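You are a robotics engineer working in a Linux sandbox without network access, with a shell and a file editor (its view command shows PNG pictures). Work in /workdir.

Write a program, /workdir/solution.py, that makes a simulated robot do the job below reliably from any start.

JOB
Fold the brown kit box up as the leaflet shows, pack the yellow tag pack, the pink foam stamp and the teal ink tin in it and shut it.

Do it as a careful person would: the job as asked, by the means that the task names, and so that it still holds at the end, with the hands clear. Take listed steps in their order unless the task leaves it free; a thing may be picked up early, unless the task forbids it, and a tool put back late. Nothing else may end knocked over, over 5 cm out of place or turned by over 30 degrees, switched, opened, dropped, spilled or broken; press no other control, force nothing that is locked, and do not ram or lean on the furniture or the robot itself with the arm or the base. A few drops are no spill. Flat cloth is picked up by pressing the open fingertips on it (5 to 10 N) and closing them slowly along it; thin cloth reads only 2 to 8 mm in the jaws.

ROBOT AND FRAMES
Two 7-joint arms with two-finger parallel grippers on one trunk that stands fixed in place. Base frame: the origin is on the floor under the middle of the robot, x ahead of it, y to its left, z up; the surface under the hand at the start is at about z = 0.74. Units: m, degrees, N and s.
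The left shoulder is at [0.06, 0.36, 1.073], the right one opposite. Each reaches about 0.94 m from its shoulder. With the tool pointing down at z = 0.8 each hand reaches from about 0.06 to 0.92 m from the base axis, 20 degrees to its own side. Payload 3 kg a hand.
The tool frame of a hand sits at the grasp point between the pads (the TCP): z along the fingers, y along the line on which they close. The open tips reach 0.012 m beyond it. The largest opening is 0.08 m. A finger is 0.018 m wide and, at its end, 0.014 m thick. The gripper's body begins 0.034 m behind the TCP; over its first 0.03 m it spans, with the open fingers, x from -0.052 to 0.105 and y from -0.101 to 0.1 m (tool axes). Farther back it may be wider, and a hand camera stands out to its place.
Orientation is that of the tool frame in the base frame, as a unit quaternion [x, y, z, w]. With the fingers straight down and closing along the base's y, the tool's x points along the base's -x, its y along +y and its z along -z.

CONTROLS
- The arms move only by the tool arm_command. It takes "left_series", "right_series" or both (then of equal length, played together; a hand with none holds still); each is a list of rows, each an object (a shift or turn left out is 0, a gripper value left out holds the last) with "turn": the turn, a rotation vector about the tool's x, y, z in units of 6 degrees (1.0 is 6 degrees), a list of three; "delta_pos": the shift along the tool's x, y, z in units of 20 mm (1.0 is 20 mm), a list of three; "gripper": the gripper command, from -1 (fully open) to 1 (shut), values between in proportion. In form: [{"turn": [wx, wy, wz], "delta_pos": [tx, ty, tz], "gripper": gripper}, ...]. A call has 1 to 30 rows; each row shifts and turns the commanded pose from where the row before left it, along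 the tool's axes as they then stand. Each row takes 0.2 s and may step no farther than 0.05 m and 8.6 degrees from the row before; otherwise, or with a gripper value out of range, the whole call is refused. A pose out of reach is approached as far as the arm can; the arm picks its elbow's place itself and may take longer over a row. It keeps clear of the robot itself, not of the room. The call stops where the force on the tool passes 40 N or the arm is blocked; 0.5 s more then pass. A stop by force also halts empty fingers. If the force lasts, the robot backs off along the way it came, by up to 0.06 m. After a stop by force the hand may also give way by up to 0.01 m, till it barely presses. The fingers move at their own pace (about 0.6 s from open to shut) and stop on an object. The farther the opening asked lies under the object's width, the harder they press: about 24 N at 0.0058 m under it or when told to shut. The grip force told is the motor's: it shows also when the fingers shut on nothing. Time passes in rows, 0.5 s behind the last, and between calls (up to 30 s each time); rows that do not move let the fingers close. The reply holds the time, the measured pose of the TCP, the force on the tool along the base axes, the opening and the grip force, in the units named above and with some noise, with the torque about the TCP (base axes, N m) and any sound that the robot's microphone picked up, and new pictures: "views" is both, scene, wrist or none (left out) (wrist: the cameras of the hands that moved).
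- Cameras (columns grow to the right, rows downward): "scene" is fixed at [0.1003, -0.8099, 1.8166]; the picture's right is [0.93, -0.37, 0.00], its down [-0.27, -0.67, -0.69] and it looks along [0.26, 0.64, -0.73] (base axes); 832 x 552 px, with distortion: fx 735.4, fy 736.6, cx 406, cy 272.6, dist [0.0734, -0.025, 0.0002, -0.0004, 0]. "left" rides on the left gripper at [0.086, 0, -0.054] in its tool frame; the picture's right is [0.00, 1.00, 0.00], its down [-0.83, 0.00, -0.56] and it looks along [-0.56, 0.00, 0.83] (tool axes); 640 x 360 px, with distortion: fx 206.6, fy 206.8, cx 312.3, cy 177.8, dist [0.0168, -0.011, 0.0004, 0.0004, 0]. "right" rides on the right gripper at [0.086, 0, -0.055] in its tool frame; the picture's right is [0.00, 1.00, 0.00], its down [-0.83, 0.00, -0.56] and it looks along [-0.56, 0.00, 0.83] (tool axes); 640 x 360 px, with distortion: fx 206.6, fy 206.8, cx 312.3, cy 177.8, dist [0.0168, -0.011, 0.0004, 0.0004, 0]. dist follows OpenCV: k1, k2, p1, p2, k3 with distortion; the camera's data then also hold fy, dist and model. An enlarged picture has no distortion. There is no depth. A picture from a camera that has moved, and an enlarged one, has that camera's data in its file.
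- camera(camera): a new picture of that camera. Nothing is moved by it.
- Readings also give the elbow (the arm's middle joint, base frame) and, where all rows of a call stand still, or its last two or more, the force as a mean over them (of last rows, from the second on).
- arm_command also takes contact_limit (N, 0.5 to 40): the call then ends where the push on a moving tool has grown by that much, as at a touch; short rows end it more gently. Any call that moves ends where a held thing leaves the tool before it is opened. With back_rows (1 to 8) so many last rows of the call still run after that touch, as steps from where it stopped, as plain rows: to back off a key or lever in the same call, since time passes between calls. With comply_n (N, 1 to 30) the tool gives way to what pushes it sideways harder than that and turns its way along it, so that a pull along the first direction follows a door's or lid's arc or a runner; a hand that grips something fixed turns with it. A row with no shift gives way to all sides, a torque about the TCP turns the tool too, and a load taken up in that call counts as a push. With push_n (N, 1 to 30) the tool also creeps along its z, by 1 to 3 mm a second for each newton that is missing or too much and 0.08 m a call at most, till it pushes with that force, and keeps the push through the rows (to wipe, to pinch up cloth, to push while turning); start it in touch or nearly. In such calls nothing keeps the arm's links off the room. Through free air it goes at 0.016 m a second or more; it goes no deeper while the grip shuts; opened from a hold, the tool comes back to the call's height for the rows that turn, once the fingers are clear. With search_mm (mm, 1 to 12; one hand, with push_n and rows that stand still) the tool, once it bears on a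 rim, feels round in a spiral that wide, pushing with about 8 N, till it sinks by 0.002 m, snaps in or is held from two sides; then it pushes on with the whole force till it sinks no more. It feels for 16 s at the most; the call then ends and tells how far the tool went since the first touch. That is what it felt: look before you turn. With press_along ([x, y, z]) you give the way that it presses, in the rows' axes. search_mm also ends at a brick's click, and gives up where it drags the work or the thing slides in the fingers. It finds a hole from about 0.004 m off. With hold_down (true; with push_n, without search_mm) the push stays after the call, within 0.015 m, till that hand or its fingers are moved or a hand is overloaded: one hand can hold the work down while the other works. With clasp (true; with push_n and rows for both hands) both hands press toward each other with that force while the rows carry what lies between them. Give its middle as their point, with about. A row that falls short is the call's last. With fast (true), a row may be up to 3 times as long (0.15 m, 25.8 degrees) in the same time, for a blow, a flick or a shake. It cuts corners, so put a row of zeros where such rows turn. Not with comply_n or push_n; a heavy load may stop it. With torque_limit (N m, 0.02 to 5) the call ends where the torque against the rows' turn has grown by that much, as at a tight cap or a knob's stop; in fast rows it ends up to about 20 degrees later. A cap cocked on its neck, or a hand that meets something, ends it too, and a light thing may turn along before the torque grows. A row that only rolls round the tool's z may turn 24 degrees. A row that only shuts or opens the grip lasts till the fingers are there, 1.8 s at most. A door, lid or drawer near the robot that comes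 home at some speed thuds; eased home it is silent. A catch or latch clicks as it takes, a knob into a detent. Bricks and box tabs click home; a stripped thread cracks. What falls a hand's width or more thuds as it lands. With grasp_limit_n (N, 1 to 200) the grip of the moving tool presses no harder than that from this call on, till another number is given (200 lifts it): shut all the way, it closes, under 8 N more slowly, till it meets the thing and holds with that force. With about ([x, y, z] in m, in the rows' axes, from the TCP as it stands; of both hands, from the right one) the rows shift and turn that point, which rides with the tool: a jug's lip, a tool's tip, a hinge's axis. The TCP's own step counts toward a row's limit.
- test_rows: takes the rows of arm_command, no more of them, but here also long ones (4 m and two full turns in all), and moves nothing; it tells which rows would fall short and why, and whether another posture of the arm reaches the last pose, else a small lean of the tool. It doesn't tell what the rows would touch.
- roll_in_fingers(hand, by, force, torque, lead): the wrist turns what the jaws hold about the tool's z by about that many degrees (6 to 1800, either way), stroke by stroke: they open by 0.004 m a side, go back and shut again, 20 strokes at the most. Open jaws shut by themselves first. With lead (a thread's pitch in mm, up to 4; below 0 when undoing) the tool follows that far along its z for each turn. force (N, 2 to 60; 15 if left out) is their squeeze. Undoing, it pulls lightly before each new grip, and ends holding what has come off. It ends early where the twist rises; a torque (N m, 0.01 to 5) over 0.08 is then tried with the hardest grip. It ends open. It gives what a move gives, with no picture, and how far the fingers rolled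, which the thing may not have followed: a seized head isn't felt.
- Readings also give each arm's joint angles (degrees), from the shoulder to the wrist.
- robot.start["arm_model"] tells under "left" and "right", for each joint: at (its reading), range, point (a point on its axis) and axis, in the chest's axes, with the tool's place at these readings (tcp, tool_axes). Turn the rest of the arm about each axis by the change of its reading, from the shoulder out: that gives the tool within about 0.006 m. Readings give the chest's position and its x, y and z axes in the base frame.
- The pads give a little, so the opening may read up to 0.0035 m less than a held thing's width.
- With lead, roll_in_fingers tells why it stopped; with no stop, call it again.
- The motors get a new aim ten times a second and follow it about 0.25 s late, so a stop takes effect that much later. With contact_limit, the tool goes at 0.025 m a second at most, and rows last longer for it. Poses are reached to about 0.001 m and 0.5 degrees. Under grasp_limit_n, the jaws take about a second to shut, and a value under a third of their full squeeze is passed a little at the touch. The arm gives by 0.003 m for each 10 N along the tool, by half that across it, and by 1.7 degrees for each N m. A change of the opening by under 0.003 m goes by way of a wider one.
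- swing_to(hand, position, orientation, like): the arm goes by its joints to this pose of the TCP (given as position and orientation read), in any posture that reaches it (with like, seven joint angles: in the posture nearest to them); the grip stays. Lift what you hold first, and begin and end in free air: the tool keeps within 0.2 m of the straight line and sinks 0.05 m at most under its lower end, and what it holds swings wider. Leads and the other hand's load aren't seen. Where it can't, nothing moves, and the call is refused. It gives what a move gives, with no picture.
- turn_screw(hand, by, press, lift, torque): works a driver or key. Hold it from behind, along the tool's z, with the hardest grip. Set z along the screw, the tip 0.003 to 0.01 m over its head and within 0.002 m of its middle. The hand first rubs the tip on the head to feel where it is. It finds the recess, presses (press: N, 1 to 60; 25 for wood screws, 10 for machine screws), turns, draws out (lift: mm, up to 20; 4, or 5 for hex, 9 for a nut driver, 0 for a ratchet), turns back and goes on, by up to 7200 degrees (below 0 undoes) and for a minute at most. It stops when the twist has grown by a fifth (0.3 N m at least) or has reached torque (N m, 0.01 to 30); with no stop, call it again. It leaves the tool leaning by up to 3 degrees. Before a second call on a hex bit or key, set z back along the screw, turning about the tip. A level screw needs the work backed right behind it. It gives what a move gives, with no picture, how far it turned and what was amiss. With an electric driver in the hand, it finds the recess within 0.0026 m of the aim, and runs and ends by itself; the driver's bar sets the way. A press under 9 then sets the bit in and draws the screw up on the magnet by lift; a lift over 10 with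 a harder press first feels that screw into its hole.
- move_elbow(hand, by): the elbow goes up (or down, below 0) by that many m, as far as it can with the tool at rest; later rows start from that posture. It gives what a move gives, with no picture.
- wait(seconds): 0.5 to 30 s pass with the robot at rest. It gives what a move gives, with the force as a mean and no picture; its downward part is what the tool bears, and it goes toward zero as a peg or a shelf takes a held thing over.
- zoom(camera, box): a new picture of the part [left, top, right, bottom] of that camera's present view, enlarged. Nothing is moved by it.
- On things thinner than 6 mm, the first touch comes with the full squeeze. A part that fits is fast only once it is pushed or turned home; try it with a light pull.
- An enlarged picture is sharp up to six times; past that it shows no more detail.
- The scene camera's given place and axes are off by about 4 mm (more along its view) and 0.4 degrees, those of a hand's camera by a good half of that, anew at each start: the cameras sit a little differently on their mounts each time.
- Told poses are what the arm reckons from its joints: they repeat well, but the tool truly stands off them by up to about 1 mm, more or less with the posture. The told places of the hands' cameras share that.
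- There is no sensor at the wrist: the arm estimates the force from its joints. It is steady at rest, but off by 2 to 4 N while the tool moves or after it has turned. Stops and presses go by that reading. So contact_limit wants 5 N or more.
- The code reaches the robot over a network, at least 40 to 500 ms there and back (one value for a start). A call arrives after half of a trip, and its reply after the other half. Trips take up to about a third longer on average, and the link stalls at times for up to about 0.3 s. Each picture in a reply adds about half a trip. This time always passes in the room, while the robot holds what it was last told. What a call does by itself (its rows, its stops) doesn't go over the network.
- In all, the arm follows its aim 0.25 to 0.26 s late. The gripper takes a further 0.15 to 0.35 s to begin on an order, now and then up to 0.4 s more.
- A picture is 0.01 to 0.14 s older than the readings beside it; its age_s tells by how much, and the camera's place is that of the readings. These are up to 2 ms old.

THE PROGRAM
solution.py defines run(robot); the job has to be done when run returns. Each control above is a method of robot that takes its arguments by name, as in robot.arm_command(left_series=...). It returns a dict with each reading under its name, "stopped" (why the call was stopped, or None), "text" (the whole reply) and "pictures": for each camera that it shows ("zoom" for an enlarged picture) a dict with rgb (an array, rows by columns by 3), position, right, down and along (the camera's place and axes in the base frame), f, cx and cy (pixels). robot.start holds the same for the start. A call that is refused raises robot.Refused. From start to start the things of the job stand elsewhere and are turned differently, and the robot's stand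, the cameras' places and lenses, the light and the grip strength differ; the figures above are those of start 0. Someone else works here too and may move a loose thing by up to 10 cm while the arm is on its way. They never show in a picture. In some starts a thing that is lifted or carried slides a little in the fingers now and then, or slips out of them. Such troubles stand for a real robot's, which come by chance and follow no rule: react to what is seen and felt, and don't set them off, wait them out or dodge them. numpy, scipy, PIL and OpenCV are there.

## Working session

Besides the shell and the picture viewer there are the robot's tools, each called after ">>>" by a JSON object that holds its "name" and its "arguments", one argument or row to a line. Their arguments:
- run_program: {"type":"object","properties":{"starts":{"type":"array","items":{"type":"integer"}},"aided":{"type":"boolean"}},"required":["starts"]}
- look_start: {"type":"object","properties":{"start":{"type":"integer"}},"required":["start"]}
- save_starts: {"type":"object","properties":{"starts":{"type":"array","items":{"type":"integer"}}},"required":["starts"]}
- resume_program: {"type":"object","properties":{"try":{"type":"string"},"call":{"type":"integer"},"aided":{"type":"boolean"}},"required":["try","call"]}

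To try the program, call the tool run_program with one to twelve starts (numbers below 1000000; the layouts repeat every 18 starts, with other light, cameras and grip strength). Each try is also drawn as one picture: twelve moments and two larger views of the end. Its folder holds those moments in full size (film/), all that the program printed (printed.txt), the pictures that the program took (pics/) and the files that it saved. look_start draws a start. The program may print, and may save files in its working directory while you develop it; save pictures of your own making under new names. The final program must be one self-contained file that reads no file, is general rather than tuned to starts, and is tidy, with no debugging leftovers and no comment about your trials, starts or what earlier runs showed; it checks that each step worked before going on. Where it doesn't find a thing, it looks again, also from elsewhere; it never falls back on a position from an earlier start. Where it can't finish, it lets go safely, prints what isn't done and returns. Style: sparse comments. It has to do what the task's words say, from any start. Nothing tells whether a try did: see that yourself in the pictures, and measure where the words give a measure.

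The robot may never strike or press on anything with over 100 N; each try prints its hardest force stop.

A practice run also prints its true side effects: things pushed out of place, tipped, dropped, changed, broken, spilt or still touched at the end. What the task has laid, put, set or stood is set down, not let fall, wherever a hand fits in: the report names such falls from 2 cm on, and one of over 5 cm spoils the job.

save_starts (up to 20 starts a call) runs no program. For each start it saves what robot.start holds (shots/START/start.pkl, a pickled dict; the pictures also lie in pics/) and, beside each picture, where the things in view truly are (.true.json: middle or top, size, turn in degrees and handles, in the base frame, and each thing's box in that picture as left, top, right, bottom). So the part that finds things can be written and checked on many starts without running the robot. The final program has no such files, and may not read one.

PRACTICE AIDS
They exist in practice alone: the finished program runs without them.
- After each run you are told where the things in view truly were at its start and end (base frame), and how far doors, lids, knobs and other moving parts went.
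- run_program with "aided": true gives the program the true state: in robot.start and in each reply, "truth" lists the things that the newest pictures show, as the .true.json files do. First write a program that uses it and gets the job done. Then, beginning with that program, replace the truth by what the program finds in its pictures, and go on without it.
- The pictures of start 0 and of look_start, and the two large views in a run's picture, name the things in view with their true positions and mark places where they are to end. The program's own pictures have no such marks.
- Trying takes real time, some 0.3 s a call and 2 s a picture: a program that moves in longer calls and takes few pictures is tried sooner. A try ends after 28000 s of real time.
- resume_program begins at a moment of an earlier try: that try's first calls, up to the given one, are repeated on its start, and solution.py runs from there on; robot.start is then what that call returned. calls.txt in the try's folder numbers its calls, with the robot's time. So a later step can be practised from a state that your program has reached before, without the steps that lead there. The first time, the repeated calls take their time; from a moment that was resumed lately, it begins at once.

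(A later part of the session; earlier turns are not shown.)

```bash
cd /workdir/dev; cat d_pack.py f_eyes.py
```

```text
# ---------------------------------------------------------------- packing

Item = namedtuple("Item", "colour half corner height symmetry slot")
ITEMS = {"yellow tag pack": Item("yellow", (0.024, 0.0425), 0, 0.018, 180, (0.034, -0.003)),
         "pink foam stamp": Item("pink", (0.0225, 0.0225), 0, 0.020, 90, (-0.034, -0.032)),
         "teal ink tin": Item("teal", (0.024, 0.024), 0.024, 0.021, 10, (-0.034, 0.026))}
Prism = namedtuple("Prism", "centre yaw half top corner")


def grid(xs, ys, z):
    return [(x, y, z) for x in xs for y in ys]


def underside(width):
    """Points on the hand's lower faces, in tool axes from the middle of its tips."""
    points = grid((-.02, .02), np.linspace(-.101, .101, 11), -.046) + grid((-.052, -.036), (-.016, .016), -.050)
    points += grid((.085, .1, .113), (-.022, .022), -.058)
    for side in (1, -1):
        for out, z in ((0, 0), (FINGER, 0), (FINGER, -.018), (.02, -.033)):
            points += grid((-HALF_FINGER, 0, HALF_FINGER), (side * (width / 2 + out),), z)
    return np.array(points)


def outline_distance(points, half, corner):
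    """Signed distance from a rectangle with round corners."""
    q = np.abs(points) - half + corner
    return np.linalg.norm(np.maximum(q, 0), axis=-1) + np.minimum(q.max(-1), 0) - corner


def clearance(points, prism):
    flat = outline_distance(((points - prism.centre) @ rot(EZ, prism.yaw))[:, :2], prism.half, prism.corner)
    rise = points[:, 2] - prism.top
    return (np.hypot(np.maximum(flat, 0), np.maximum(rise, 0)) + np.minimum(np.maximum(flat, rise), 0)).min()


class Packer:
    """The left hand moves the items."""

    def __init__(self, rig, eyes):
        self.rig, self.eyes, self.go = rig, eyes, rig.go
        self.set_down = set()

    def prism(self, name):
        centre, yaw = self.eyes.items[name]
        item, rig = ITEMS[name], self.rig
        return Prism(rig.axes.T @ (centre - rig.origin), yaw - heading(rig.axes), item.half, item.height, item.corner)

    def inside(self, name):
        return self.eyes.angle["front wall"] > 70 and (abs(self.prism(name).centre[:2]) < (SIDE_X, EAR_Y)).all()

    def solids(self, name):
        """What the hand has to keep clear of: the other items, the leaflet, the box's walls and its lid."""
        rig, (edge, axes) = self.rig, self.eyes.board
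        solids = [self.prism(other) for other in self.eyes.items if other != name]
        leaflet = edge + axes @ (self.eyes.leaflet + 0.105, -0.02, 0)
        solids.append(Prism(rig.axes.T @ (leaflet - rig.origin), heading(rig.axes.T @ axes), (0.09, 0.22), 0.3, 0))
        if self.eyes.angle["front wall"] > 70:
            solids += [Prism(side * SIDE_X * EX, 0, (0.002, 0.084), 0.056, 0) for side in (1, -1)]
            solids += [Prism(side * EAR_Y * EY, 0, (0.094, 0.005), 0.056, 0) for side in (1, -1)]
            solids.append(Prism(-0.21 * EY, 0, (0.13, 0.09), 0.2, 0))
        return solids

    def plan_grasp(self, name):
        """The grasp that leaves most room, also to the wall beside the table."""
        rig, target, solids, turn = self.rig, self.prism(name), self.solids(name), ITEMS[name].symmetry
        wall = max(0.53, self.eyes.items[name][0][1] + 0.11)
        options = []
        for azimuth in (target.yaw + 120 + np.arange(0, 360, turn)) % 360 - 30:
            for tilt, play, height in product((0, 4, -4, 8, -8), (0.009, 0.005), (0.006, 0.012)):
                pose = touch(target.centre + height * EZ, facing(azimuth) @ rot(EX, tilt), 2 * (target.half[0] + play))
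                points = underside(pose.width) @ pose.R.T + pose.tip
                room = min(wall - (points @ rig.axes[1] + rig.origin[1]).max(), *(clearance(points, solid) for solid in solids))
                if -15 <= azimuth <= 215:
                    options.append((min(room, 0.006) + 0.5 * play - 0.4 * height - 3e-4 * abs(tilt) - 1e-5 * abs(azimuth - 100), room, pose))
        print("plan", name, "room %.0f az %.0f" % ((best := max(options, key=lambda option: option[0]))[1] * 1000, heading(best[2].R)), best[2].tip.round(3))  #D
        return max(options, key=lambda option: option[0])[2]

    def look_again(self, name):
        """How far the item lies from where it was thought to."""
        before = self.prism(name)
        if name not in self.eyes.find_items(self.eyes.look("left")):
            raise Hitch(f"the {name} is no longer there")
        now, turn = self.prism(name), ITEMS[name].symmetry
        print("again", item_error(self.eyes, name), ((now.centre - before.centre) * 1000).round())  #D
        return now.centre - before.centre, abs((now.yaw - before.yaw + turn / 2) % turn - turn / 2)

    def holding(self):
        return 0.04 < self.rig.width("left") < 0.053 and self.rig.reply["left_finger_force"] > 5

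    def pick(self, name):
        """Look from above and once more just before the grasp, since the item may be moved meanwhile."""
        for _ in range(5):
            self.go(left=above(self.plan_grasp(name), 0.1))
            self.rig.settle("left")
            shift, turn = self.look_again(name)
            if np.linalg.norm(shift) > 0.015 or turn > 15:
                continue
            grasp = self.plan_grasp(name)
            self.go(left=[above(grasp, 0.1), above(grasp, 0.056 if self.inside(name) else 0.025)], hold=2)
            shift, turn = self.look_again(name)
            if np.linalg.norm(shift) < 0.007 and turn < 10:
                break
            self.go(left=above(grasp, 0.1))
        else:
            raise Hitch(f"the {name} does not lie still")
        self.set_down.discard(name)
        self.go(left=grasp, step=0.005, contact_limit=12)
        self.go(left=moved(grasp, width=0.0), hold=3)
        if not self.holding():
            raise Hitch(f"the {name} is not in the fingers")
        return grasp

    def put(self, name, place):
        self.go(left=above(place, 0.08 - place.tip[2]), step=0.03)
        if not self.holding():
            raise Hitch(f"the {name} has slipped")
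        self.go(left=above(place, 0.008), step=0.005, contact_limit=10)
        self.go(left=place, step=0.004)
        print("low", self.rig.force("left").round())  #D
        self.go(left=moved(place, width=2 * ITEMS[name].half[0] + 0.007), hold=3)
        self.go(left=above(place, 0.08), step=0.02)

    def move(self, name, x, y, floor):
        """Set the item down here; if that fails while it is still held, put it back."""
        grasp = self.pick(name)._replace(width=None)
        height = grasp.tip[2] - 2 * HALF * self.inside(name)
        try:
            self.go(left=above(grasp, 0.08 - grasp.tip[2]), step=0.02)
            self.put(name, touch((x, y, floor + height + 0.001), facing(90)))
        except Hitch:
            if self.holding():
                self.go(left=above(self.rig.aimed("left"), 0.08 - self.rig.aimed("left").tip[2]), step=0.02)
                self.put(name, grasp)
            raise
        self.set_down.add(name)

    def in_the_way(self, name):
        """Whether the item lies where the blank will be pushed."""
        edge = np.array(grid(np.linspace(-0.18, 0.092, 40), (0.16, 0.18, 0.199), 0))
        return clearance(edge, self.prism(name)) < 0.005

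    def park(self, name):
        start = self.prism(name).centre
        others = [self.prism(other) for other in self.eyes.items if other != name]
        shape = np.r_[underside(0.064) @ facing(90).T, grid((-.024, .024), (-.043, 0, .043), 0)]
        spots = np.array(grid(np.arange(-0.13, 0.11, 0.02), np.arange(0.27, 0.38, 0.02), 0))
        x, y, _ = max(spots, key=lambda spot: min(0.02, *(clearance(shape + spot, o) for o in others)) - 0.02 * np.linalg.norm(spot - start))
        self.move(name, x, y, 0)

    def packed(self, name):
        return name in self.set_down and np.linalg.norm(self.prism(name).centre[:2] - ITEMS[name].slot) < 0.012

    def pack(self, name):
        self.move(name, *ITEMS[name].slot, 2 * HALF)


# ---------------------------------------------------------------- seeing

PRINT = len(PANELS) + 1                     # label of the print on the lid's outside


def draw_blank():
    """The flat blank as a picture of panel numbers, 1 mm a pixel."""
    labels = np.zeros((700, 320), np.uint8)
    for label, part in enumerate(PANELS.values(), 1):
        cv2.fillPoly(labels, [np.int32((part.outline * 1000 + (160, 350)) * 16)], label, shift=4)
    return labels


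def edge_points(outline, spacing=0.005):
    """Points along an outline and their outward normals."""
    points, normals = [], []
    turn = np.sign(cv2.contourArea(np.float32(outline), True))
    for a, b in zip(outline, np.roll(outline, -1, 0)):
        count = int(np.linalg.norm(b - a) / spacing)
        for i in range(count):
            points.append(a + (b - a) * (i + 0.5) / count)
            normals.append(turn * np.array([b[1] - a[1], a[0] - b[0]]) / np.linalg.norm(b - a))
    return np.pad(points, ((0, 0), (0, 1))), np.pad(normals, ((0, 0), (0, 1)))


BLANK = draw_blank()
EDGES = [edge_points(part.outline) for part in PANELS.values()]


def fold_up(state):
    """Where each panel's mid-plane lies in the base frame; state: x, y, yaw and the hinge angles."""
    frames = {"base": (rot(EZ, state[2]), np.array([state[0], state[1], BOARD_Z + HALF]))}
    for name, angle in zip(HINGES, state[3:]):
        parent, outward, crease, _ = PANELS[name]
        (R, t), turn = frames[parent], rot((outward[1], -outward[0], 0), angle)
        frames[name] = R @ turn, t + crease * R @ (outward - turn @ outward)
    return list(frames.values())


def cast(frames, eye, rays):
    """The number of the panel that each ray meets first, or 0."""
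    depth, labels = np.full(len(rays), np.inf), np.zeros(len(rays), int)
    for label, (name, (R, t)) in enumerate(zip(PANELS, frames), 1):
        o, d = (eye - t) @ R, rays @ R
        s = -o[2] / np.where(d[:, 2] == 0, 1e-9, d[:, 2])
        x, y = 1000 * (o[0] + s * d[:, 0]), 1000 * (o[1] + s * d[:, 1])
        hit = (s > 0) & (s < depth) & (BLANK[np.clip(y + 350.5, 0, 699).astype(int), np.clip(x + 160.5, 0, 319).astype(int)] == label)
        depth[hit], labels[hit] = s[hit], label
        if name == "lid" and o[2] < 0:
            labels[hit & (abs(x) < 78) & (abs(y + 211) < 67)] = PRINT
    return labels


class View:
    """A hand camera's picture without its distortion. `mounts` correct the cameras' told places and turns."""

    def __init__(self, picture, hand, width, mounts, origin):
        self.hand, self.mounts = hand, mounts
        self.told = np.array(picture["position"]), np.array([picture[axis] for axis in ("right", "down", "along")]).T
        self.focal, self.centre = np.array([picture["f"], picture.get("fy", picture["f"])]), np.array([picture["cx"], picture["cy"]])
        K = np.r_[np.c_[np.diag(self.focal), self.centre], [EZ]]
        self.rgb = cv2.GaussianBlur(cv2.undistort(np.float32(picture["rgb"]), K, np.array(picture["dist"])), (0, 0), 0.7)
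        self.free = self.clear_of_fingers(width)
        logs = np.log(self.rgb + 4) - self.board_colour(origin)
        self.shade = shade = logs[..., 1]
        red, blue = logs[..., 0] - shade, logs[..., 2] - shade
        self.card = np.clip((red - blue - 0.22) / 0.14, 0, 1) * (red > 0.06) * (red < 0.5) * (blue < -0.05) * (red + blue > -0.4)
        self.colour = {"pink": (red > 0.3) & (blue > 0.03), "teal": (red < -0.2) & (shade > -0.1), "yellow": (red + blue < -0.33) & (red > -0.1) & (shade > 0.6),
                       "white": (shade > 0.8) & (red < 0.12), "brown": self.card > 0.5}

    def clear_of_fingers(self, width):
        free = np.zeros(self.rgb.shape[:2], np.uint8)
        free[4:-4, 4:-4] = 1
        for side in (1, -1):
            finger = grid((-.011, .011), side * (width / 2 + np.array([-.002, .016])), .003)
            finger += grid((-.016, .022), side * (width / 2 + np.array([0, .04])), -.05)
            q = (np.array(finger) - (0.086, 0, -0.055 - TIP)) @ np.array([EY, (-0.829, 0, -0.559), (-0.559, 0, 0.829)]).T
            cv2.fillConvexPoly(free, cv2.convexHull(np.int32(q[:, :2] / q[:, 2:] * self.focal + self.centre)), 0)
        return free > 0

    def board_colour(self, origin):
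        """The black board takes out the colour cast: it is the least brown of what is dark round the box."""
        spots = self.project(origin + grid(np.arange(-0.12, 0.2, 0.008), np.arange(-0.4, 0.55, 0.008), 0))
        logs = np.log(self.sample(cv2.blur(self.rgb, (7, 7)), spots)[self.sample(self.free, spots) > 0.99] + 4)
        if len(logs) < 50:
            raise Hitch("the board is out of view")
        logs = logs[logs[:, 1] < np.percentile(logs[:, 1], 10) + 0.35]
        brown = logs[:, 0] - logs[:, 2]
        return np.median(logs[brown < np.percentile(brown, 15) + 0.1], 0)

    def camera(self, mount=None):
        mount = self.mounts[self.hand] if mount is None else mount
        return self.told[0] + self.told[1] @ mount[:3], self.told[1] @ rot(mount[3:], 1)

    def project(self, points, mount=None):
        eye, R = self.camera(mount)
        q = (points - eye) @ R
        return q[..., :2] / np.maximum(q[..., 2:], 1e-3) * self.focal + self.centre

    def rays(self, pixels):
        eye, R = self.camera()
        return eye, np.c_[(pixels - self.centre) / self.focal, np.ones(len(pixels))] @ R.T

    def sample(self, image, pixels):
        return cv2.remap(np.float32(image), np.float32(pixels).reshape(len(pixels), -1, 2), None, cv2.INTER_LINEAR).reshape(*pixels.shape[:-1], *image.shape[2:])

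    def focus(self, state, margin):
        """Choose the pixels round the box that `misfit` compares."""
        corners = np.concatenate([np.pad(part.outline, ((0, 0), (0, 1))) @ R.T + t for part, (R, t) in zip(PANELS.values(), fold_up(state))])
        near = np.zeros(self.free.shape, np.uint8)
        around = corners[:, None] + margin * np.r_[np.eye(3), -np.eye(3)[:2]]
        cv2.fillConvexPoly(near, cv2.convexHull(np.int32(self.project(around.reshape(-1, 3)).clip(-3000, 3000))), 1)
        v, u = np.nonzero(near & self.free)
        keep = (v % 3 == 0) & ((u + 2 * v // 3) % 5 == 0)
        self.chosen = self.rays(np.c_[u, v][keep]), self.card[v, u][keep], self.shade[v, u][keep]

    def misfit(self, frames):
        """Counts card where there should be none, the reverse, and uneven light within a panel."""
        rays, card, shade = self.chosen
        labels = cast(frames, *rays)
        face = (labels > 0) & (labels < PRINT)
        mean = np.bincount(labels, card * shade) / (np.bincount(labels, card) + 1e-6)
        return np.where(face, 1 - card + 0.7 * card * np.minimum(abs(shade - mean[labels]) / 0.4, 1), card).sum()

    def find_steps(self, pixels, normals, reach):
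        """How far along each normal the colour changes most, and whether it is a clear step."""
        offsets = np.arange(-reach - 1, reach + 1.1, 0.5)
        line = pixels[:, None] + offsets[:, None] * normals[:, None]
        along = normals[:, None, ::-1] * (1, -1)
        colours = sum(self.sample(self.rgb, line + k * along) for k in (-1.5, 0, 1.5)) / 3
        slope = np.linalg.norm(colours[:, 2:] - colours[:, :-2], axis=2)
        best = (slope * np.exp(-0.5 * (offsets[1:-1] / reach) ** 2))[:, 1:-1].argmax(1) + 1
        a, b, c = (slope[np.arange(len(best)), best + k] for k in (-1, 0, 1))
        peak = (b >= np.maximum(a, c)) & (b > 5)
        return offsets[best + 1] + 0.25 * (a - c) / np.minimum(a - 2 * b + c, -1e-6), peak

    def match_edges(self, frames, reach):
        """Pair the model's edges that stand out in this view with colour steps in the picture."""
        eye, parts = self.camera()[0], []
        for index, ((R, t), (points, normals)) in enumerate(zip(frames, EDGES)):
            toward = (eye - t) @ R - points
            rim_seen = (toward * normals).sum(1) > 0
            points = points + np.outer(np.sign(toward[:, 2]) * HALF * np.where(rim_seen, -np.clip(1.5 * normals @ R[2], 0, 1), 1), EZ)
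            pixels, beside, ahead = (self.project((points + 0.001 * way) @ R.T + t) for way in (0, normals, np.cross(normals, EZ)))
            across = (ahead - pixels)[:, ::-1] * (1, -1)
            across /= np.linalg.norm(across, axis=1, keepdims=True) + 1e-9
            across *= np.sign(((beside - pixels) * across).sum(1, keepdims=True))
            parts.append((np.full(len(points), index), points, pixels, across, np.linalg.norm(ahead - pixels, axis=1)))
        index, points, pixels, across, spacing = map(np.concatenate, zip(*parts))
        inside, outside = (cast(frames, *self.rays(pixels + k * across)) for k in (-3, 4))
        upward = np.array([R[:, 2] for R, _ in frames])
        bent = abs((upward[index] * upward[np.minimum(outside, PRINT - 1) - 1]).sum(1)) < 0.7
        seen = (inside == index + 1) & ((outside == 0) | bent & (outside < PRINT))
        seen &= self.sample(self.free, pixels[:, None] + reach * across[:, None] * [[-1.3], [1.3]]).min(1) > 0.99
        offset, clear = self.find_steps(pixels, across, reach)
        weight = clear * np.sqrt(np.minimum(spacing, 1)) * np.where(outside == 0, 1, 0.4)
        return [values[seen] for values in (index, points, across, (pixels * across).sum(1) + offset, outside == 0, weight)]

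    def edge_errors(self, match, frames, mount=None):
        index, points, across, target = match[:4]
        Rs, ts = map(np.array, zip(*frames))
        return (self.project(np.einsum("nij,nj->ni", Rs[index], points) + ts[index], mount) * across).sum(1) - target

    def match_item(self, item, colour, middle, span, pitch, yaws):
        """The best place for the item's top face on a level grid round `middle`: (score, place, yaw)."""
        steps = np.arange(-round(span / pitch), round(span / pitch) + 1) * pitch
        places = middle + np.dstack([*np.meshgrid(steps, steps), np.zeros((len(steps),) * 2)])
        pixels = self.project(places + item.height * EZ)
        seen, own, white = (self.sample(mask & self.free, pixels) for mask in (True, self.colour[colour], self.colour["white"] & ~self.colour[colour]))
        disc = cv2.getStructuringElement(cv2.MORPH_ELLIPSE, (2 * round(0.022 / pitch) + 1,) * 2)
        white = np.minimum(white, cv2.morphologyEx(np.float32(own > 0.3), cv2.MORPH_CLOSE, disc))       # labels, not the table
        steps = np.arange(-round(0.058 / pitch), round(0.058 / pitch) + 1) * pitch
        best = (0, middle, 0)
        for yaw in yaws:
            depth = -outline_distance(np.dstack(np.meshgrid(steps, steps)) @ rot(EZ, yaw)[:2, :2], item.half, item.corner)
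            face, core, rim = (np.clip(0.5 + (depth - inset) / pitch, 0, 1) for inset in (0, 0.0055, -0.007))
            terms = ((own, 3 * face - rim), (white, 1.3 * face + 0.7 * core), (seen, -face), (own, face))
            *parts, share = (cv2.filter2D(image, -1, np.float32(kernel / face.sum()), borderType=cv2.BORDER_CONSTANT) for image, kernel in terms)
            score = sum(parts) * np.minimum(share / 0.2, 1)
            at = np.unravel_index(score.argmax(), score.shape)
            best = max(best, (score[at], places[at], yaw), key=lambda option: option[0])
        return best

    def find_item(self, item, colour, middle, span):
        yaws = np.arange(0, item.symmetry, 15)
        _, place, yaw = self.match_item(item, colour, middle, span, 0.004, yaws)
        return self.match_item(item, colour, place, 0.08, 0.001, yaw + np.arange(-10, 11, 2) if len(yaws) > 1 else yaws)


def fit_edges(views, state, spread, mounts=None):
    """Fit the state, and the cameras' mounts if given, to the edges; `spread` tells how far each value may stray.

    Also gives the share of the model's edges that the pictures bear out.
    """
    mounts = mounts or {}
    start = np.r_[state, np.zeros(6 * len(mounts))]
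    scale = np.r_[spread, (0.0018, 0.0018, 0.003, 0.2, 0.2, 0.15) * len(mounts)]

    def unpack(step):
        values = start + step * scale
        return values[:len(state)], dict(zip(mounts, values[len(state):].reshape(-1, 6)))

    def errors(step):
        state, tried = unpack(step)
        frames = fold_up(state)
        return np.concatenate([view.edge_errors(match, frames, tried.get(view.hand)) for view, match in zip(views, matches)])
    step = np.zeros(len(start))
    for reach in (6, 4, 3):
        matches = [view.match_edges(fold_up(unpack(step)[0]), reach) for view in views]
        outer, weight = (np.concatenate([match[k] for match in matches]) for k in (4, 5))
        step = least_squares(lambda step: np.r_[weight * np.arctan(errors(step)) / 1.5, step], step, method="lm", max_nfev=10 * len(step)).x
        mounts.update(unpack(step)[1])
    DBG[:] = matches  #D
    return unpack(step)[0], (outer & (weight > 0) & (abs(errors(step)) < 1.5)).sum() / max(outer.sum(), 60)
DBG = []  #D


def with_angles(state, angles):
    return np.r_[state[:3], [angles.get(hinge, now) for hinge, now in zip(HINGES, state[3:])]]


def fit_regions(views, state, outcomes, span):
    """Coarse fit: try each outcome, slide the box about and run the hinges that may have moved through their range."""
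    def cost(state):
        frames = fold_up(state)
        return sum(view.misfit(frames) for view in views)

    def slide(state, stride):
        least = cost(state)
        while stride > 0.0015:
            tries = [state + np.pad(sign * stride * way, (0, len(HINGES))) for way in np.diag([1, 1, 250]) for sign in (1, -1)]
            costs = [cost(tried) for tried in tries]
            if min(costs) < least:
                state, least = tries[np.argmin(costs)], min(costs)
            else:
                stride /= 2
        return state
    for view in views:
        view.focus(state, 0.08 + span)
    shifts = np.arange(-round(span / 0.05), round(span / 0.05) + 1) * 0.05
    starts = [with_angles(state, outcome) + np.pad((dx, dy), (0, len(state) - 2)) for outcome in [{}, *outcomes] for dx in shifts for dy in shifts]
    state = min((slide(start, 0.008 + span / 8) for start in sorted(starts, key=cost)[:3]), key=cost)
    for hinge in [hinge for hinge in HINGES if any(hinge in outcome for outcome in outcomes)]:
        now = state[3 + HINGES.index(hinge)]
        angles = [now, *range(-24 if "ear" in hinge else 0, 97, 6)]
        state = with_angles(state, {hinge: min(angles, key=lambda a: cost(with_angles(state, {hinge: a})) + min(0.5 * abs(a - now), 15))})
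    return slide(state, 0.002)


class Eyes:
    """Keeps track of the box's place (in the rig), its hinge angles, the items and the board."""

    def __init__(self, rig):
        self.rig, self.mounts = rig, {hand: np.zeros(6) for hand in HANDS}
        self.angle, self.fixed, self.items = dict.fromkeys(HINGES, 0.0), {}, {}
        self.board = self.leaflet = None

    def look(self, *hands, pictures=None):
        pictures = pictures or {hand: self.rig.call("camera", camera=hand)["pictures"][hand] for hand in hands}
        return [View(pictures[hand], hand, self.rig.width(hand), self.mounts, self.rig.origin) for hand in hands]

    def state(self):
        return with_angles(np.r_[self.rig.origin[:2], heading(self.rig.axes), list(self.angle.values())], self.fixed)

    def adopt(self, state):
        self.rig.origin, self.rig.axes = np.array([state[0], state[1], BOARD_Z]), rot(EZ, state[2])
        self.angle = dict(zip(HINGES, state[3:]))

    def locate(self, views, outcomes=(), spans=(0, 0.15)):
        """Find the box near its last place, else farther off; `outcomes` are the hinge angles that it may have now."""
        outcomes = [{hinge: angle for hinge, angle in outcome.items() if hinge not in self.fixed} for outcome in outcomes]
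        spread = [0.05 if hinge in self.fixed else 4 if any(hinge in outcome for outcome in outcomes) else 0.5 for hinge in HINGES]
        for span in spans:
            state = fit_regions(views, self.state(), outcomes, span)
            state, support = fit_edges(views, state, np.r_[0.01, 0.01, 3, spread])
            self.support = support  #D
            if support > 0.5:
                self.adopt(state)
                return True
        return False

    def follow(self, views, angles):
        """Correct the box's place from a close view in which the hinges are held at these angles."""
        spread = [0.05 if hinge in self.fixed else 3 for hinge in HINGES]
        state, support = fit_edges(views, with_angles(self.state(), angles), np.r_[0.002, 0.002, 0.5, spread])
        self.support = support  #D
        if support > 0.5:
            self.adopt(state)

    def find_blank(self, views, span):
        """Views of the flat blank with the hands turned different ways also show how the cameras sit on them."""
        self.mounts.update({hand: np.zeros(6) for hand in HANDS})
        state = fit_regions(views, self.state(), [], span)
        state, support = fit_edges(views, state, np.r_[0.01, 0.01, 3, [0.05] * len(HINGES)], self.mounts)
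        self.support = support  #D
        if support > 0.7:
            self.adopt(state)
        return support > 0.7

    def find_board(self, views):
        """The board's near edge beside the blank, and how far beyond it the leaflet's foot stands."""
        rig, ys = self.rig, np.arange(-0.2, 0.16, 0.01)

        def border(xs):
            found = []
            for view in views:
                pixels = view.project(np.array(grid(xs, ys, 0)).reshape(len(xs), -1, 3) @ rig.axes.T + rig.origin)
                light = view.sample(view.rgb[..., 2], pixels)
                rise = (light[4:] - light[:-4]) * (view.sample(view.free, pixels) > 0.99)[4:] * (light[:-4] > 0)
                found += [(y, xs[i + 2]) for y, i, most in zip(ys, rise.argmax(0), rise.max(0)) if most > 0.2 * np.median(view.rgb[view.colour["white"]])]
            if len(found) < 10:
                raise Hitch("the board's edge or the leaflet is not to be seen")
            y, x = np.array(found).T
            slope, at = theilslopes(x, y, method="joint")[:2]
            return at, np.degrees(-np.arctan(slope))
        (edge, turn), (leaflet, _) = border(np.arange(-0.148, -0.3, -0.001)), border(np.arange(0.148, 0.3, 0.001))
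        self.board, self.leaflet = (rig.origin + edge * rig.axes[:, 0], rig.axes @ rot(EZ, turn)), leaflet - edge

    def find_items(self, views, names=ITEMS):
        """Note where these items are seen; gives their names."""
        rig, seen = self.rig, set()
        for name in names:
            item = ITEMS[name]
            score, place, yaw = max((view.find_item(item, item.colour, rig.origin + (0, 0.25, 0), 0.45) for view in views), key=lambda found: found[0])
            self.scores = {**getattr(self, "scores", {}), name: score}  #D
            if score > 0.4:
                self.items[name] = place, yaw
                seen.add(name)
        return seen
```

```bash
cd /workdir/dev; cat e_job.py aid.py eyes_fake.py rec.py fake.py all.py
```

```text
# ---------------------------------------------------------------- the job

class Job:
    def __init__(self, robot):
        self.rig = Rig(robot)
        self.eyes = Eyes(self.rig)
        self.fold, self.packer = Folder(self.rig, self.eyes), Packer(self.rig, self.eyes)
        self.views, self.lid_moved = [], False

    def stand_back(self, **views):
        """Lift the hands clear, take them to their viewing poses and set the elbows."""
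        rig = self.rig
        lifted = {hand: above(rig.aimed(hand), max(0, 0.085 - rig.aimed(hand).tip[2])) for hand in views}
        try:
            rig.go(**lifted)
            rig.go(hold=1, **views)
        except Hitch as hitch:
            print(f"on the way to a view: {hitch}")
            for hand, view in views.items():
                rig.go(**{hand: moved(rig.aimed(hand), dz=0.02, width=OPEN)})
                rig.swing(hand, view)
        for hand in views:
            rig.settle(hand, clear=True)

    def box_views(self, rise=0.0):
        x = np.clip(0.53 - self.rig.origin[0], -0.01, 0.07)
        lid_up = self.eyes.angle["back wall"] > 15 or self.lid_moved
        self.stand_back(left=touch((x, 0.11 + rise / 2, 0.16 + rise), outward("left", 3), OPEN),
                        right=touch((x, -0.2 - 0.1 * lid_up - rise / 2, 0.16 + 0.04 * lid_up + rise), outward("right", 3), OPEN))
        return self.eyes.look(*HANDS)

    def survey(self, *outcomes):
        """Find the box and its hinge angles, if need be from higher up."""
        for rise in (0, 0.1):
            self.views = self.box_views(rise)
            if self.eyes.locate(self.views, outcomes):
                return
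        raise Hitch("the box is not to be seen")

    def seek(self, *names):
        """Look for these items from one place after another."""
        rig, missing = self.rig, set(names)
        for x, y, z, R in ((-0.07, 0.31, 0.24, facing(180, -6)), (0, 0.08, 0.2, outward("left", 3)), (0.03, 0.33, 0.2, facing(90, -10)),
                           (-0.14, 0.15, 0.22, facing(135, -15))):
            if missing:
                self.stand_back(left=touch((x, y if y < 0.2 else y - rig.origin[1], z), R, OPEN))
                missing -= self.eyes.find_items(self.eyes.look("left"))
        if missing:
            raise Hitch("not to be seen: " + ", ".join(missing))

    def check_item(self, name):
        self.survey({hinge: self.eyes.angle[hinge] for hinge in ("back wall", "lid")} if self.lid_moved else {})
        if name not in self.eyes.find_items(self.views[:1]):
            self.seek(name)
        print("item", name, item_error(self.eyes, name), (self.packer.prism(name).centre * 1000).round())  #D

    def begin(self):
        eyes = self.eyes
        views = eyes.look(*HANDS, pictures=self.rig.robot.start["pictures"])
        if not eyes.find_blank(views, 0.2):
            views = self.box_views(0.15)
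            if not eyes.find_blank(views, 0.25):
                raise Hitch("the blank is not to be seen")
        closer = self.box_views()
        if not (eyes.find_blank(views + closer, 0) or eyes.find_blank(closer, 0.15)):
            raise Hitch("the blank is not to be seen")
        log(self.rig, "== begin " + pose_error(eyes), None)  #D
        eyes.find_board(views + closer)
        print("board", ((eyes.board[0] - self.rig.origin) @ self.rig.axes * 1000).round(), round(heading(eyes.board[1]) - heading(self.rig.axes), 1), round(eyes.leaflet, 3), [(m * (1000, 1000, 1000, 1, 1, 1)).round(1) for m in eyes.mounts.values()])  #D
        self.seek(*set(ITEMS) - eyes.find_items(views + closer))

    def step(self, name, act, done, look, tries=3):
        """Act and look until it is done."""
        for _ in range(tries):
            if done():
                return
            stage(self.rig, name)  #D
            try:
                act()
            except Hitch as hitch:
                print(f"{name}: {hitch}")
                self.loosen()
            stage(self.rig, name + ">", **AFTER.get(name, {}))  #D
            look()
            log(self.rig, "== " + name + " " + pose_error(self.eyes), None)  #D
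        if not done():
            raise Hitch(f"{name} did not work")

    def loosen(self):
        """Let go of whatever the fingers press on, without dragging it."""
        for hand in HANDS:
            if self.rig.reply[hand + "_finger_force"] > 2:
                self.rig.release(hand, min(OPEN, max(0.03, self.rig.width(hand) + 0.01)))

    def crease(self, name, act, least, *outcomes):
        """A folding step: done when these hinges rest beyond their least angles."""
        self.step(name, act, lambda: all(self.eyes.angle[hinge] > angle for hinge, angle in least.items()), lambda: self.survey(*outcomes))

    def move_box(self, hand, side, x, y, yaw, near=0.008):
        """Each group of steps has a place where the arms reach well and keep clear of each other."""
        rig, origin = self.rig, np.array([x, y, BOARD_Z])
        self.step("carry", lambda: self.fold.carry(hand, side, origin, yaw),
                  lambda: np.linalg.norm(rig.origin - origin) < near and abs(heading(rig.axes) - yaw) < 4, self.survey)

    def line(self, inset, y):
        """Where the line this far in from the board's near edge has this y."""
        (x0, y0, _), (s, c) = self.eyes.board[0], sincos(heading(self.eyes.board[1]))
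        return x0 + (inset - (y - y0) * s) / c

    def handy_x(self, y, to_leaflet):
        farthest = min(self.line(self.eyes.leaflet - to_leaflet, y + dy) for dy in (-0.2, 0.13))
        return max(min(0.56, farthest), *(self.line(0.1, y + dy) for dy in (-0.08, 0.08)))

    def run(self):
        rig, eyes, fold, packer = self.rig, self.eyes, self.fold, self.packer

        def inset():
            return (rig.origin - eyes.board[0]) @ eyes.board[1][:, 0]
        self.begin()
        home_y, home_yaw = eyes.board[0][1] + 0.18 * eyes.board[1][1, 0], heading(eyes.board[1])
        for name in ITEMS:
            self.step("park", lambda: packer.park(name), lambda: not packer.in_the_way(name), lambda: self.check_item(name))
        self.step("shove", lambda: fold.shove(inset() - 0.1), lambda: inset() < 0.108, self.survey)
        for end, act in (("far", fold.far_side), ("near", fold.near_side)):
            self.crease(f"{end} side", act, {f"{end} side": 70}, {f"{end} side": 85, f"{end} front ear": -12, f"{end} back ear": -12})
        y = min(home_y, -0.04)
        self.move_box("right", 1, self.handy_x(y, 0.212), y, max(home_yaw, 0))
        self.crease("front ears", fold.front_ears, {"far front ear": 70, "near front ear": 70}, {"far front ear": 86, "near front ear": 86})
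        self.crease("front wall", fold.front_wall, {"front wall": 75, "wall top": 60}, LATCHED, {"front wall": 46, "wall top": 54, "inner wall": 58})
        eyes.fixed = LATCHED
        eyes.locate(self.views)
        self.crease("back ears", fold.back_ears, {"far back ear": 75, "near back ear": 75}, {"far back ear": 90, "near back ear": 90})
        y = min(home_y + 0.1, 0.06)
        self.move_box("left", 1, self.line(0.097, y - 0.2), y, min(home_yaw, 0))
        self.crease("far wing", fold.far_wing, {"far wing": 38}, {"far wing": 54})
        self.crease("near wing", fold.near_wing, {"near wing": 38}, {"near wing": 54})
        self.move_box("left", -1, self.handy_x(y, 0.182), y, 0, 0.025)
        self.crease("flap1", fold.start_flap, {"flap": 22}, {"flap": 41})
        self.crease("flap2", fold.crease_flap, {"flap": 76}, {"flap": 90})
        y = max(home_y - 0.14, -0.075)
        self.move_box("left", -1, self.handy_x(y, 0.182), y, 3)
        self.lid_moved = True
        self.crease("back wall", fold.back_wall, {"back wall": 25}, {"back wall": 42, "lid": 11})
        for name in ITEMS:
            self.step("pack", lambda: packer.pack(name), lambda: packer.packed(name), lambda: self.check_item(name), 5)
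        self.step("shut", fold.shut, lambda: eyes.angle["back wall"] + eyes.angle["lid"] > 173, lambda: self.survey(SHUT, {"back wall": 70, "lid": 40}), 1)


def run(robot):
    Job(robot).run()

# ---- development aids
np.set_printoptions(precision=4, suppress=True, linewidth=200)
SHORT = {"left side": "Ls", "right side": "Rs", "left front ear": "Lfe", "right front ear": "Rfe", "front wall": "Fw", "wall top": "Wt", "inner wall": "Iw",
         "left back ear": "Lbe", "right back ear": "Rbe", "back wall": "Bw", "lid": "Lid", "left lid wing": "Lw", "right lid wing": "Rw", "lid flap": "Fl"}
MINE = {"far side": "Ls", "near side": "Rs", "far front ear": "Lfe", "near front ear": "Rfe", "front wall": "Fw", "wall top": "Wt", "inner wall": "Iw",
        "far back ear": "Lbe", "near back ear": "Rbe", "back wall": "Bw", "lid": "Lid", "far wing": "Lw", "near wing": "Rw", "flap": "Fl"}
AFTER = {"far side": dict(Ls=85), "near side": dict(Rs=85), "front ears": dict(Lfe=84, Rfe=84), "front wall": dict(Fw=90, Wt=90, Iw=90, Ls=90, Rs=90), "back ears": dict(Lbe=90, Rbe=90),
         "far wing": dict(Lw=54), "near wing": dict(Rw=54), "flap1": dict(Fl=42), "flap2": dict(Fl=90), "back wall": dict(Bw=41, Lid=10), "shut": dict(Bw=90, Lid=90, Lw=88, Rw=88, Fl=90)}
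def is_fake(rig): return getattr(rig.robot, "fake", False) is True
def true_angles(T): return {v: T["brown kit box " + k]["now"] for k, v in SHORT.items() if "brown kit box " + k in T}
def angles(r):
    T = {t["name"]: t for t in (r.get("truth") or [])}; b = T.get("brown kit box")
    return " ".join(f"{k}={v:.0f}" for k, v in true_angles(T).items()) + (f" box={b['centre'][:2]} yaw={b['yaw']}" if b else "")
def stage(rig, name, **ang):
    _TAG[0] = name
    if is_fake(rig): rig.robot.tag = name; rig.robot.rig = rig; rig.robot.ang = {**getattr(rig.robot, "ang", {}), **ang}
def log(rig, tag, names):
    if is_fake(rig): return
    T = rig.robot.T; A = true_angles(T); b = T.get("brown kit box"); o = [rig.robot.i, tag]
    if names is not None: o += [h[0] + str((rig.measured(h).tip * 1000).round().astype(int).tolist()).replace(" ", "") + "F" + str(rig.force(h).round().astype(int).tolist()).replace(" ", "") for h in HANDS]
    else: o.append("t=%.0f" % rig.reply["time"])
    o += [f"{k}={v:.0f}" for k, v in A.items() if (names is None and abs(v) > 2 and k not in ('Ls Rs Lfe Rfe Fw Wt Iw'.split() if A.get('Fw', 0) > 85 else [])) or (names and k in names.split())]
    if b: o += ["d" + str((rig.axes.T @ (np.array(b["centre"]) - rig.origin) * 1000).round().astype(int).tolist()).replace(" ", ""), "%.0f" % ((b["yaw"] - heading(rig.axes)) % 360 - 180)]
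    print(*o, "sw%d,%d" % (rig.swivel("left"), rig.swivel("right")))
def held(rig, name):
    if is_fake(rig) or name not in rig.robot.T: return ""
    p, R = rig.tcp("left"); t = rig.robot.T[name]
    return ((np.array(t["centre"]) - p - TIP * R[:, 2]) @ R * 1000).round(1), round((t["yaw"] - heading(R) + 45) % 90 - 45), t["tilt"]
def tstate(T):
    A = true_angles(T); b = T['brown kit box']; st = np.array([*b['centre'][:2], (b['yaw'] % 360) - 180] + [A.get(MINE[h], 0) for h in HINGES], float)
    name = {v: k for k, v in SHORT.items()}; ref = {}
    for i, h in enumerate(HINGES):
        t = T.get('brown kit box ' + name[MINE[h]]); p = PANELS[h]
        if t is not None and 'ear' not in h and 'wing' not in h: ref[i + 1] = (p.outward * p.crease, np.array(t['pivot']))
    def err(x):
        F = fold_up(np.r_[x, st[3:]]); return np.concatenate([(F[k][0] @ a + F[k][1] - b_)[:2] for k, (a, b_) in ref.items()] + [x[:2] - st[:2], [(x[2] - st[2]) * .001]])
    st[:3] = least_squares(err, st[:3], loss="soft_l1", f_scale=.001).x
    return st
def pose_error(eyes):
    rig = eyes.rig
    if is_fake(rig): return ""
    s = eyes.state(); o = "sup%.2f" % eyes.support
    if "brown kit box" not in rig.robot.T: return o + " at%.3f,%.3f,%.1f " % tuple(s[:3]) + " ".join(f"{MINE[h]}={a:.0f}" for h, a in eyes.angle.items() if abs(a) > 4 and h not in eyes.fixed)
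    t = tstate(rig.robot.T); d = s - t
    return o + " err%.1f,%.1f,%.1f " % (*(d[:2] @ rig.axes[:2, :2] * 1000), d[2]) + " ".join(f"{MINE[h]}:{t[3+k]:.0f}~{s[3+k]:.0f}" for k, h in enumerate(HINGES) if abs(d[3 + k]) > 5)
def item_error(eyes, name):
    if is_fake(eyes.rig): return ""
    t = eyes.rig.robot.T.get(name); (p, yaw), k = eyes.items[name], ITEMS[name].symmetry
    return "sc%.2f " % eyes.scores[name] + ("err%.0f,%.0f,%.0f" % (*((p[:2] - t["centre"][:2]) * 1000), (yaw - t["yaw"] + k / 2) % k - k / 2) if t else "at%.3f,%.3f" % tuple(p[:2]))

_Eyes = Eyes
class FakeEyes(_Eyes):
    support = 1
    def look(s, *hands, pictures=None): return [0] * len(hands)
    def find_blank(s, views, span):
        b = s.rig.robot.T["brown kit box"]; s.adopt(np.r_[b["centre"][:2], b["yaw"] % 360 - 180, np.zeros(14)]); return True
    def find_board(s, views): s.board, s.leaflet = (s.rig.origin - .18 * s.rig.axes[:, 0], s.rig.axes.copy()), .347
    def locate(s, views, outcomes=(), spans=0): s.angle = {k: getattr(s.rig.robot, "ang", {}).get(v, 0) for k, v in MINE.items()}; return True
    def follow(s, *a): pass
    def find_items(s, views, names=ITEMS):
        rig = s.rig
        for k in ITEMS: s.items.setdefault(k, (np.array([*rig.robot.T[k]["centre"][:2], BOARD_Z]), rig.robot.T[k]["yaw"]))
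        if getattr(rig.robot, "put", None) is not None:
            k = min(s.items, key=lambda k: np.linalg.norm(s.items[k][0][:2] - rig.robot.got[:2])); s.items[k] = (np.array([*rig.robot.put[:2], BOARD_Z]), heading(rig.axes)); rig.robot.put = None
        return set(ITEMS)
def Eyes(rig): return FakeEyes(rig) if is_fake(rig) else _Eyes(rig)

# ---- development harness: records every call; replays a recording up to the moment a resumed try begins
import pickle as _pk, builtins as _bi, os as _os, traceback as _tb
_LOG = []
def print(*a, **k):
    if not _LOG: _LOG.append(open("log.txt", "w"))
    _bi.print(*a, file=_LOG[0], flush=True)
def _pack(r):
    r = dict(r); r["pictures"] = {k: {**p, "rgb": cv2.imencode(".png", p["rgb"], [cv2.IMWRITE_PNG_COMPRESSION, 1])[1]} for k, p in (r.get("pictures") or {}).items()}; return r
def _unpack(r):
    r = dict(r); r["pictures"] = {k: {**p, "rgb": cv2.imdecode(p["rgb"], 1)} for k, p in (r.get("pictures") or {}).items()}; return r
def _load(path):
    out = []
    with open(path, "rb") as f:
        while True:
            try: out.append(_pk.load(f))
            except EOFError: return out
class _Proxy:
    fake = False
    def __init__(s, robot):
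        s.robot = robot; s.Refused = robot.Refused; s.f = open("rec.pkl", "wb"); s.old = []; s.i = 0; s.start = robot.start; s.T = {}
        if robot.start["time"] > 0:
            old = _load(f"/workdir/runs/{_FROM}/rec.pkl")
            k = min(range(len(old)), key=lambda i: abs(old[i][2].get("time", -9) - robot.start["time"]))
            s.old = old[:k + 1]; s.start = _unpack(old[0][2]); _bi.print("replaying", k, "calls")
        s.keep(("start", {}, s.old[0][2] if s.old else _pack(s.start), None))
    def keep(s, e):
        _pk.dump(e, s.f); s.f.flush()
        for t in e[2].get("truth") or []: s.T[t["name"]] = t
    def __getattr__(s, name):
        def call(**kw):
            s.i += 1
            if s.i < len(s.old):
                e = s.old[s.i]
                if e[0] != name: raise SystemError(f"replay: call {s.i} was {e[0]}, now {name}")
                s.keep(e)
                if "refused" in e[2]: raise s.Refused(e[2]["refused"])
                return _unpack(e[2])
            if s.i == len(s.old): print("---- live from call", s.i)
            try: r = getattr(s.robot, name)(**kw)
            except s.Refused as e:
                s.keep((name, kw, {"refused": str(e)}, _TAG[0])); raise
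            s.keep((name, kw, _pack(r), _TAG[0])); return r
        return call
_TAG = [None]
_run = run
def run(robot):
    if getattr(robot, "fake", False) is True: return _run(robot)
    P = _Proxy(robot)
    try: _run(P)
    except Exception as e:
        print(_tb.format_exc()); _bi.print("FAILED", repr(e)[:200])
    _bi.print("END", _TAG[0], "call", P.i, angles({"truth": list(P.T.values())}))
"""kinematic stand-in for the robot: python3 fake.py [layouts]"""
import sys, pickle, json, glob, io, contextlib, importlib.util
from arm import *
from lib0 import rot, EZ
import plan
def truth(n):
    T = {}
    for f in glob.glob(f'/workdir/shots/{n}/pics/*.true.json'):
        d = json.load(open(f))
        for t in (d if isinstance(d, list) else d.get('things', d.get('truth'))): T[t['name']] = t
    return T
def swivel(q):
    F = fk(q); w = F[4][0] - SH; w /= np.linalg.norm(w); n = np.cross([0, 0, 1], w); n /= np.linalg.norm(n); e = F[3][0] - SH
    return np.degrees(np.arctan2(-(e @ n), e @ np.cross(w, n)))
def set_swivel(q, a):
    p, R = fk(q)[7]; q = np.array(q, float)
    for _ in range(200):
        d = a - swivel(q)
        if abs(d) < 0.5: break
        nv = np.linalg.svd(jac(fk(q)))[2][-1]; nv = nv / np.abs(nv).max()
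        s = (swivel(q + 0.1 * nv) - swivel(q)) / 0.1
        q2 = q + nv * np.clip(d / s, -2, 2)
        if (q2 > HI).any() or (q2 < LO).any(): break
        q, _ = follow("right", q2, p, R)
    return q
class Fake:
    fake = True
    class Refused(Exception): pass
    def __init__(s, n, gaps=True):
        s.start = pickle.load(open(f'/workdir/shots/{n}/start.pkl', 'rb')); T = truth(n); s.start['truth'] = list(T.values()); s.T = T
        b = T['brown kit box']; s.B = rot(EZ, b['yaw'] - 180); s.c = np.array([*b['centre'][:2], .746])
        s.q = {h: np.array(s.start[h + '_joint angles'], float) for h in ('left', 'right')}
        s.P = {h: (np.array(s.start[h + '_position']), Rot.from_quat(s.start[h + '_orientation']).as_matrix()) for h in s.q}
        s.wall = .645 if n in (1, 4, 8) else .6 if n in (3, 12, 14, 16) else .54; s.w = {h: .08 for h in s.q}; s.t = 0; s.tag = 'start'; s.stats = {}; s.gaps = gaps
        s.leaf = {"leaf": np.array([[.165 + d + .51 * z, y, z] for z in (0, .265) for y in (-.23, .19) for d in (0, .004)])}
    def reply(s):
        r = {'stopped': None, 'text': 'heard: click' * (s.tag == 'front wall'), 'time': s.t, 'pictures': {}, 'truth': []}
        for h in s.q:
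            e = fk(s.q[h])[3][0]
            r.update({h + '_position': s.P[h][0].tolist(), h + '_orientation': Rot.from_matrix(s.P[h][1]).as_quat().tolist(), h + '_force': [0, 0, 0], h + '_wrist_torque': [0, 0, 0],
                      h + '_width': s.w[h], h + '_finger_force': 20 * (s.w[h] == .045), h + '_joint angles': s.q[h].tolist(), h + '_elbow': (M @ e if h == 'left' else e).tolist()})
        return r
    def low(s, k, v, extra=''):
        d = s.stats.setdefault(s.tag, {})
        if k not in d or v < d[k][0]: d[k] = (v, extra)
    def check(s, full):
        for h, q in s.q.items():
            m = np.minimum(q - LO, HI - q); s.low('J' + h[0], m.min(), f'q{m.argmin() + 1}'); s.low('sw' + h[0], -swivel(q)); s.low('si' + h[0], swivel(q)); s.low('q4' + h[0], q[3])
        if not (full and s.gaps): return
        A = {h: {k: (V - s.c) @ s.B for k, V in parts(h, s.q[h], s.w[h]).items()} for h in s.q}
        k, v = max(((k, V[:, 1].max()) for k, V in parts('left', s.q['left'], s.w['left']).items()), key=lambda e: e[1]); s.low('wall', (s.wall - v) * 1000, k)
        arms = lambda d: {k: v for k, v in d.items() if k[0] == 'l'}; hand = lambda d: {k: v for k, v in d.items() if k[0] != 'l'}
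        g = min(nearest(arms(A['left']), A['right'])[0], nearest(hand(A['left']), arms(A['right']))[0]); s.low('arm', g[0], g[1] + '-' + g[2])
        g = nearest(hand(A['left']), hand(A['right']), .04)[0]; s.low('hand', g[0], g[1] + '-' + g[2])
        if getattr(s, 'ang', None):
            off = s.B.T @ (s.rig.origin - s.c); P = {k: v + off for k, v in plan.blank(s.ang).items() if v[:, 2].max() > .004}
            for h in A:
                g = nearest({k: v for k, v in A[h].items() if k[0] not in 'fg'}, P, .03)[0]; s.low('box' + h[0], g[0], g[1] + '-' + g[2])
        for h in A:
            g = nearest(A[h], s.leaf, .04)[0]; s.low('leaf', g[0], h[0] + g[1])
            k, v = min(((k, V[:, 2].min()) for k, V in A[h].items() if k[0] not in 'fg'), key=lambda e: e[1]); s.low('z' + h[0], v * 1000, k)
    def arm_command(s, left_series=None, right_series=None, **kw):
        S = {h: v for h, v in (('left', left_series), ('right', right_series)) if v}
        n = len(next(iter(S.values()))); assert n <= 30
        for i in range(n):
            for h, rows in S.items():
                row = rows[i]; p, R = s.P[h]; d = np.array(row.get('delta_pos', [0, 0, 0])) * .02; t = np.array(row.get('turn', [0, 0, 0])) * 6
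                k = 3 if kw.get('fast') else 1
                assert np.linalg.norm(d) <= .05 * k and (np.linalg.norm(t) <= 8.6 * k or (np.abs(t[:2]).max() < 1e-9 and abs(t[2]) <= 24))
                s.P[h] = (p + R @ d, R @ Rot.from_rotvec(np.radians(t)).as_matrix())
                if 'gripper' in row:
                    w = (1 - row['gripper']) * .04; item = h == 'left' and s.tag in ('pack', 'park')
                    if item and w < .01 and s.w[h] > .05: s.got = s.P[h][0]
                    if item and w > .05 and s.w[h] < .05: s.put = s.P[h][0]
                    s.w[h] = max(w, .045 if item else .009 if h == 'left' and s.tag == 'front wall' else .0025)
                s.q[h], e = follow(h, s.q[h], *s.P[h]); s.low('err' + h[0], -e * 1000)
            s.t += .2; s.check(i % 4 == 1 or i == n - 1)
        s.t += .75
        return s.reply()
    def wait(s, seconds): s.t += seconds + .3; return s.reply()
    def move_elbow(s, hand, by, deg=0):
        s.q[hand] = set_swivel(s.q[hand], deg); s.t += 2; s.check(True); return s.reply()
    def swing_to(s, hand, position, orientation, like=None):
        s.P[hand] = (np.array(position), Rot.from_quat(orientation).as_matrix())
        s.q[hand], e = follow(hand, like or s.q[hand], *s.P[hand]); s.low('err' + hand[0], -e * 1000); s.t += 3; s.check(True); return s.reply()
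    def camera(s, camera): return s.reply()
def one(n):
    spec = importlib.util.spec_from_file_location('sol', '/workdir/solution.py'); m = importlib.util.module_from_spec(spec); spec.loader.exec_module(m)
    f = Fake(n)
    with contextlib.redirect_stdout(io.StringIO()): getattr(m, 'dry', m.run)(f)
    return f.stats, f.t, f.q
if __name__ == '__main__':
    from multiprocessing import Pool
    L = [int(a) for a in sys.argv[1:]] or [0, 2, 4, 7, 8, 11, 14, 16]
    with Pool(2) as p: res = p.map(one, L)
    for tag in res[0][0]:
        o = f'{tag:11s}'
        for k in ('errl', 'errr', 'Jl', 'Jr', 'q4l', 'q4r', 'swl', 'sil', 'swr', 'sir', 'wall', 'arm', 'hand', 'leaf', 'boxl', 'boxr', 'zl', 'zr'):
            c = [(r[0][tag][k][0], n, r[0][tag][k][1]) for r, n in zip(res, L) if k in r[0].get(tag, {})]
            if not c: continue
            v, n, e = min(c)
            if k[:2] == 'sw' and v > -22 - 22 * (k[2] == 'r') or k == 'sir' and v > 22 or k[:3] == 'err' and v > -1 or k[0] == 'J' and v > 12 or k[:2] == 'q4' and v > 45 or k in ('hand', 'leaf') and v >= 30 or k[:3] == 'box' and v >= 15 or k == 'arm' and v >= 50 or k[0] == 'z' and v > 30 or k == 'sil' and v > -10 or k == 'wall' and v > 60: continue
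            o += f' {k}={-v if k[:2] in ("sw", "er") else v:.0f}{e and ":" + e}@{n}'
        len(o) > 12 and print(o)
    print('time', round(res[0][1]), *([r[2] for r in res] if len(L) == 1 else []))
import sys, scan, fake
from multiprocessing import Pool
def job(n):
    st, t, q = fake.one(n); r = scan.margins(st)
    lf = min((d['leaf'][0], t + ':' + d['leaf'][1]) for t, d in st.items() if 'leaf' in d)
    return f"{n}: " + ', '.join(f"{m:.1f} {w}" for m, w in r[:5] if m < 1.0) + (f" leaf {lf}" if lf[0] < 12 else '')
if __name__ == '__main__':
    with Pool(2) as p: print(*p.map(job, [int(a) for a in sys.argv[1:]] or range(18)), sep='\n')
```

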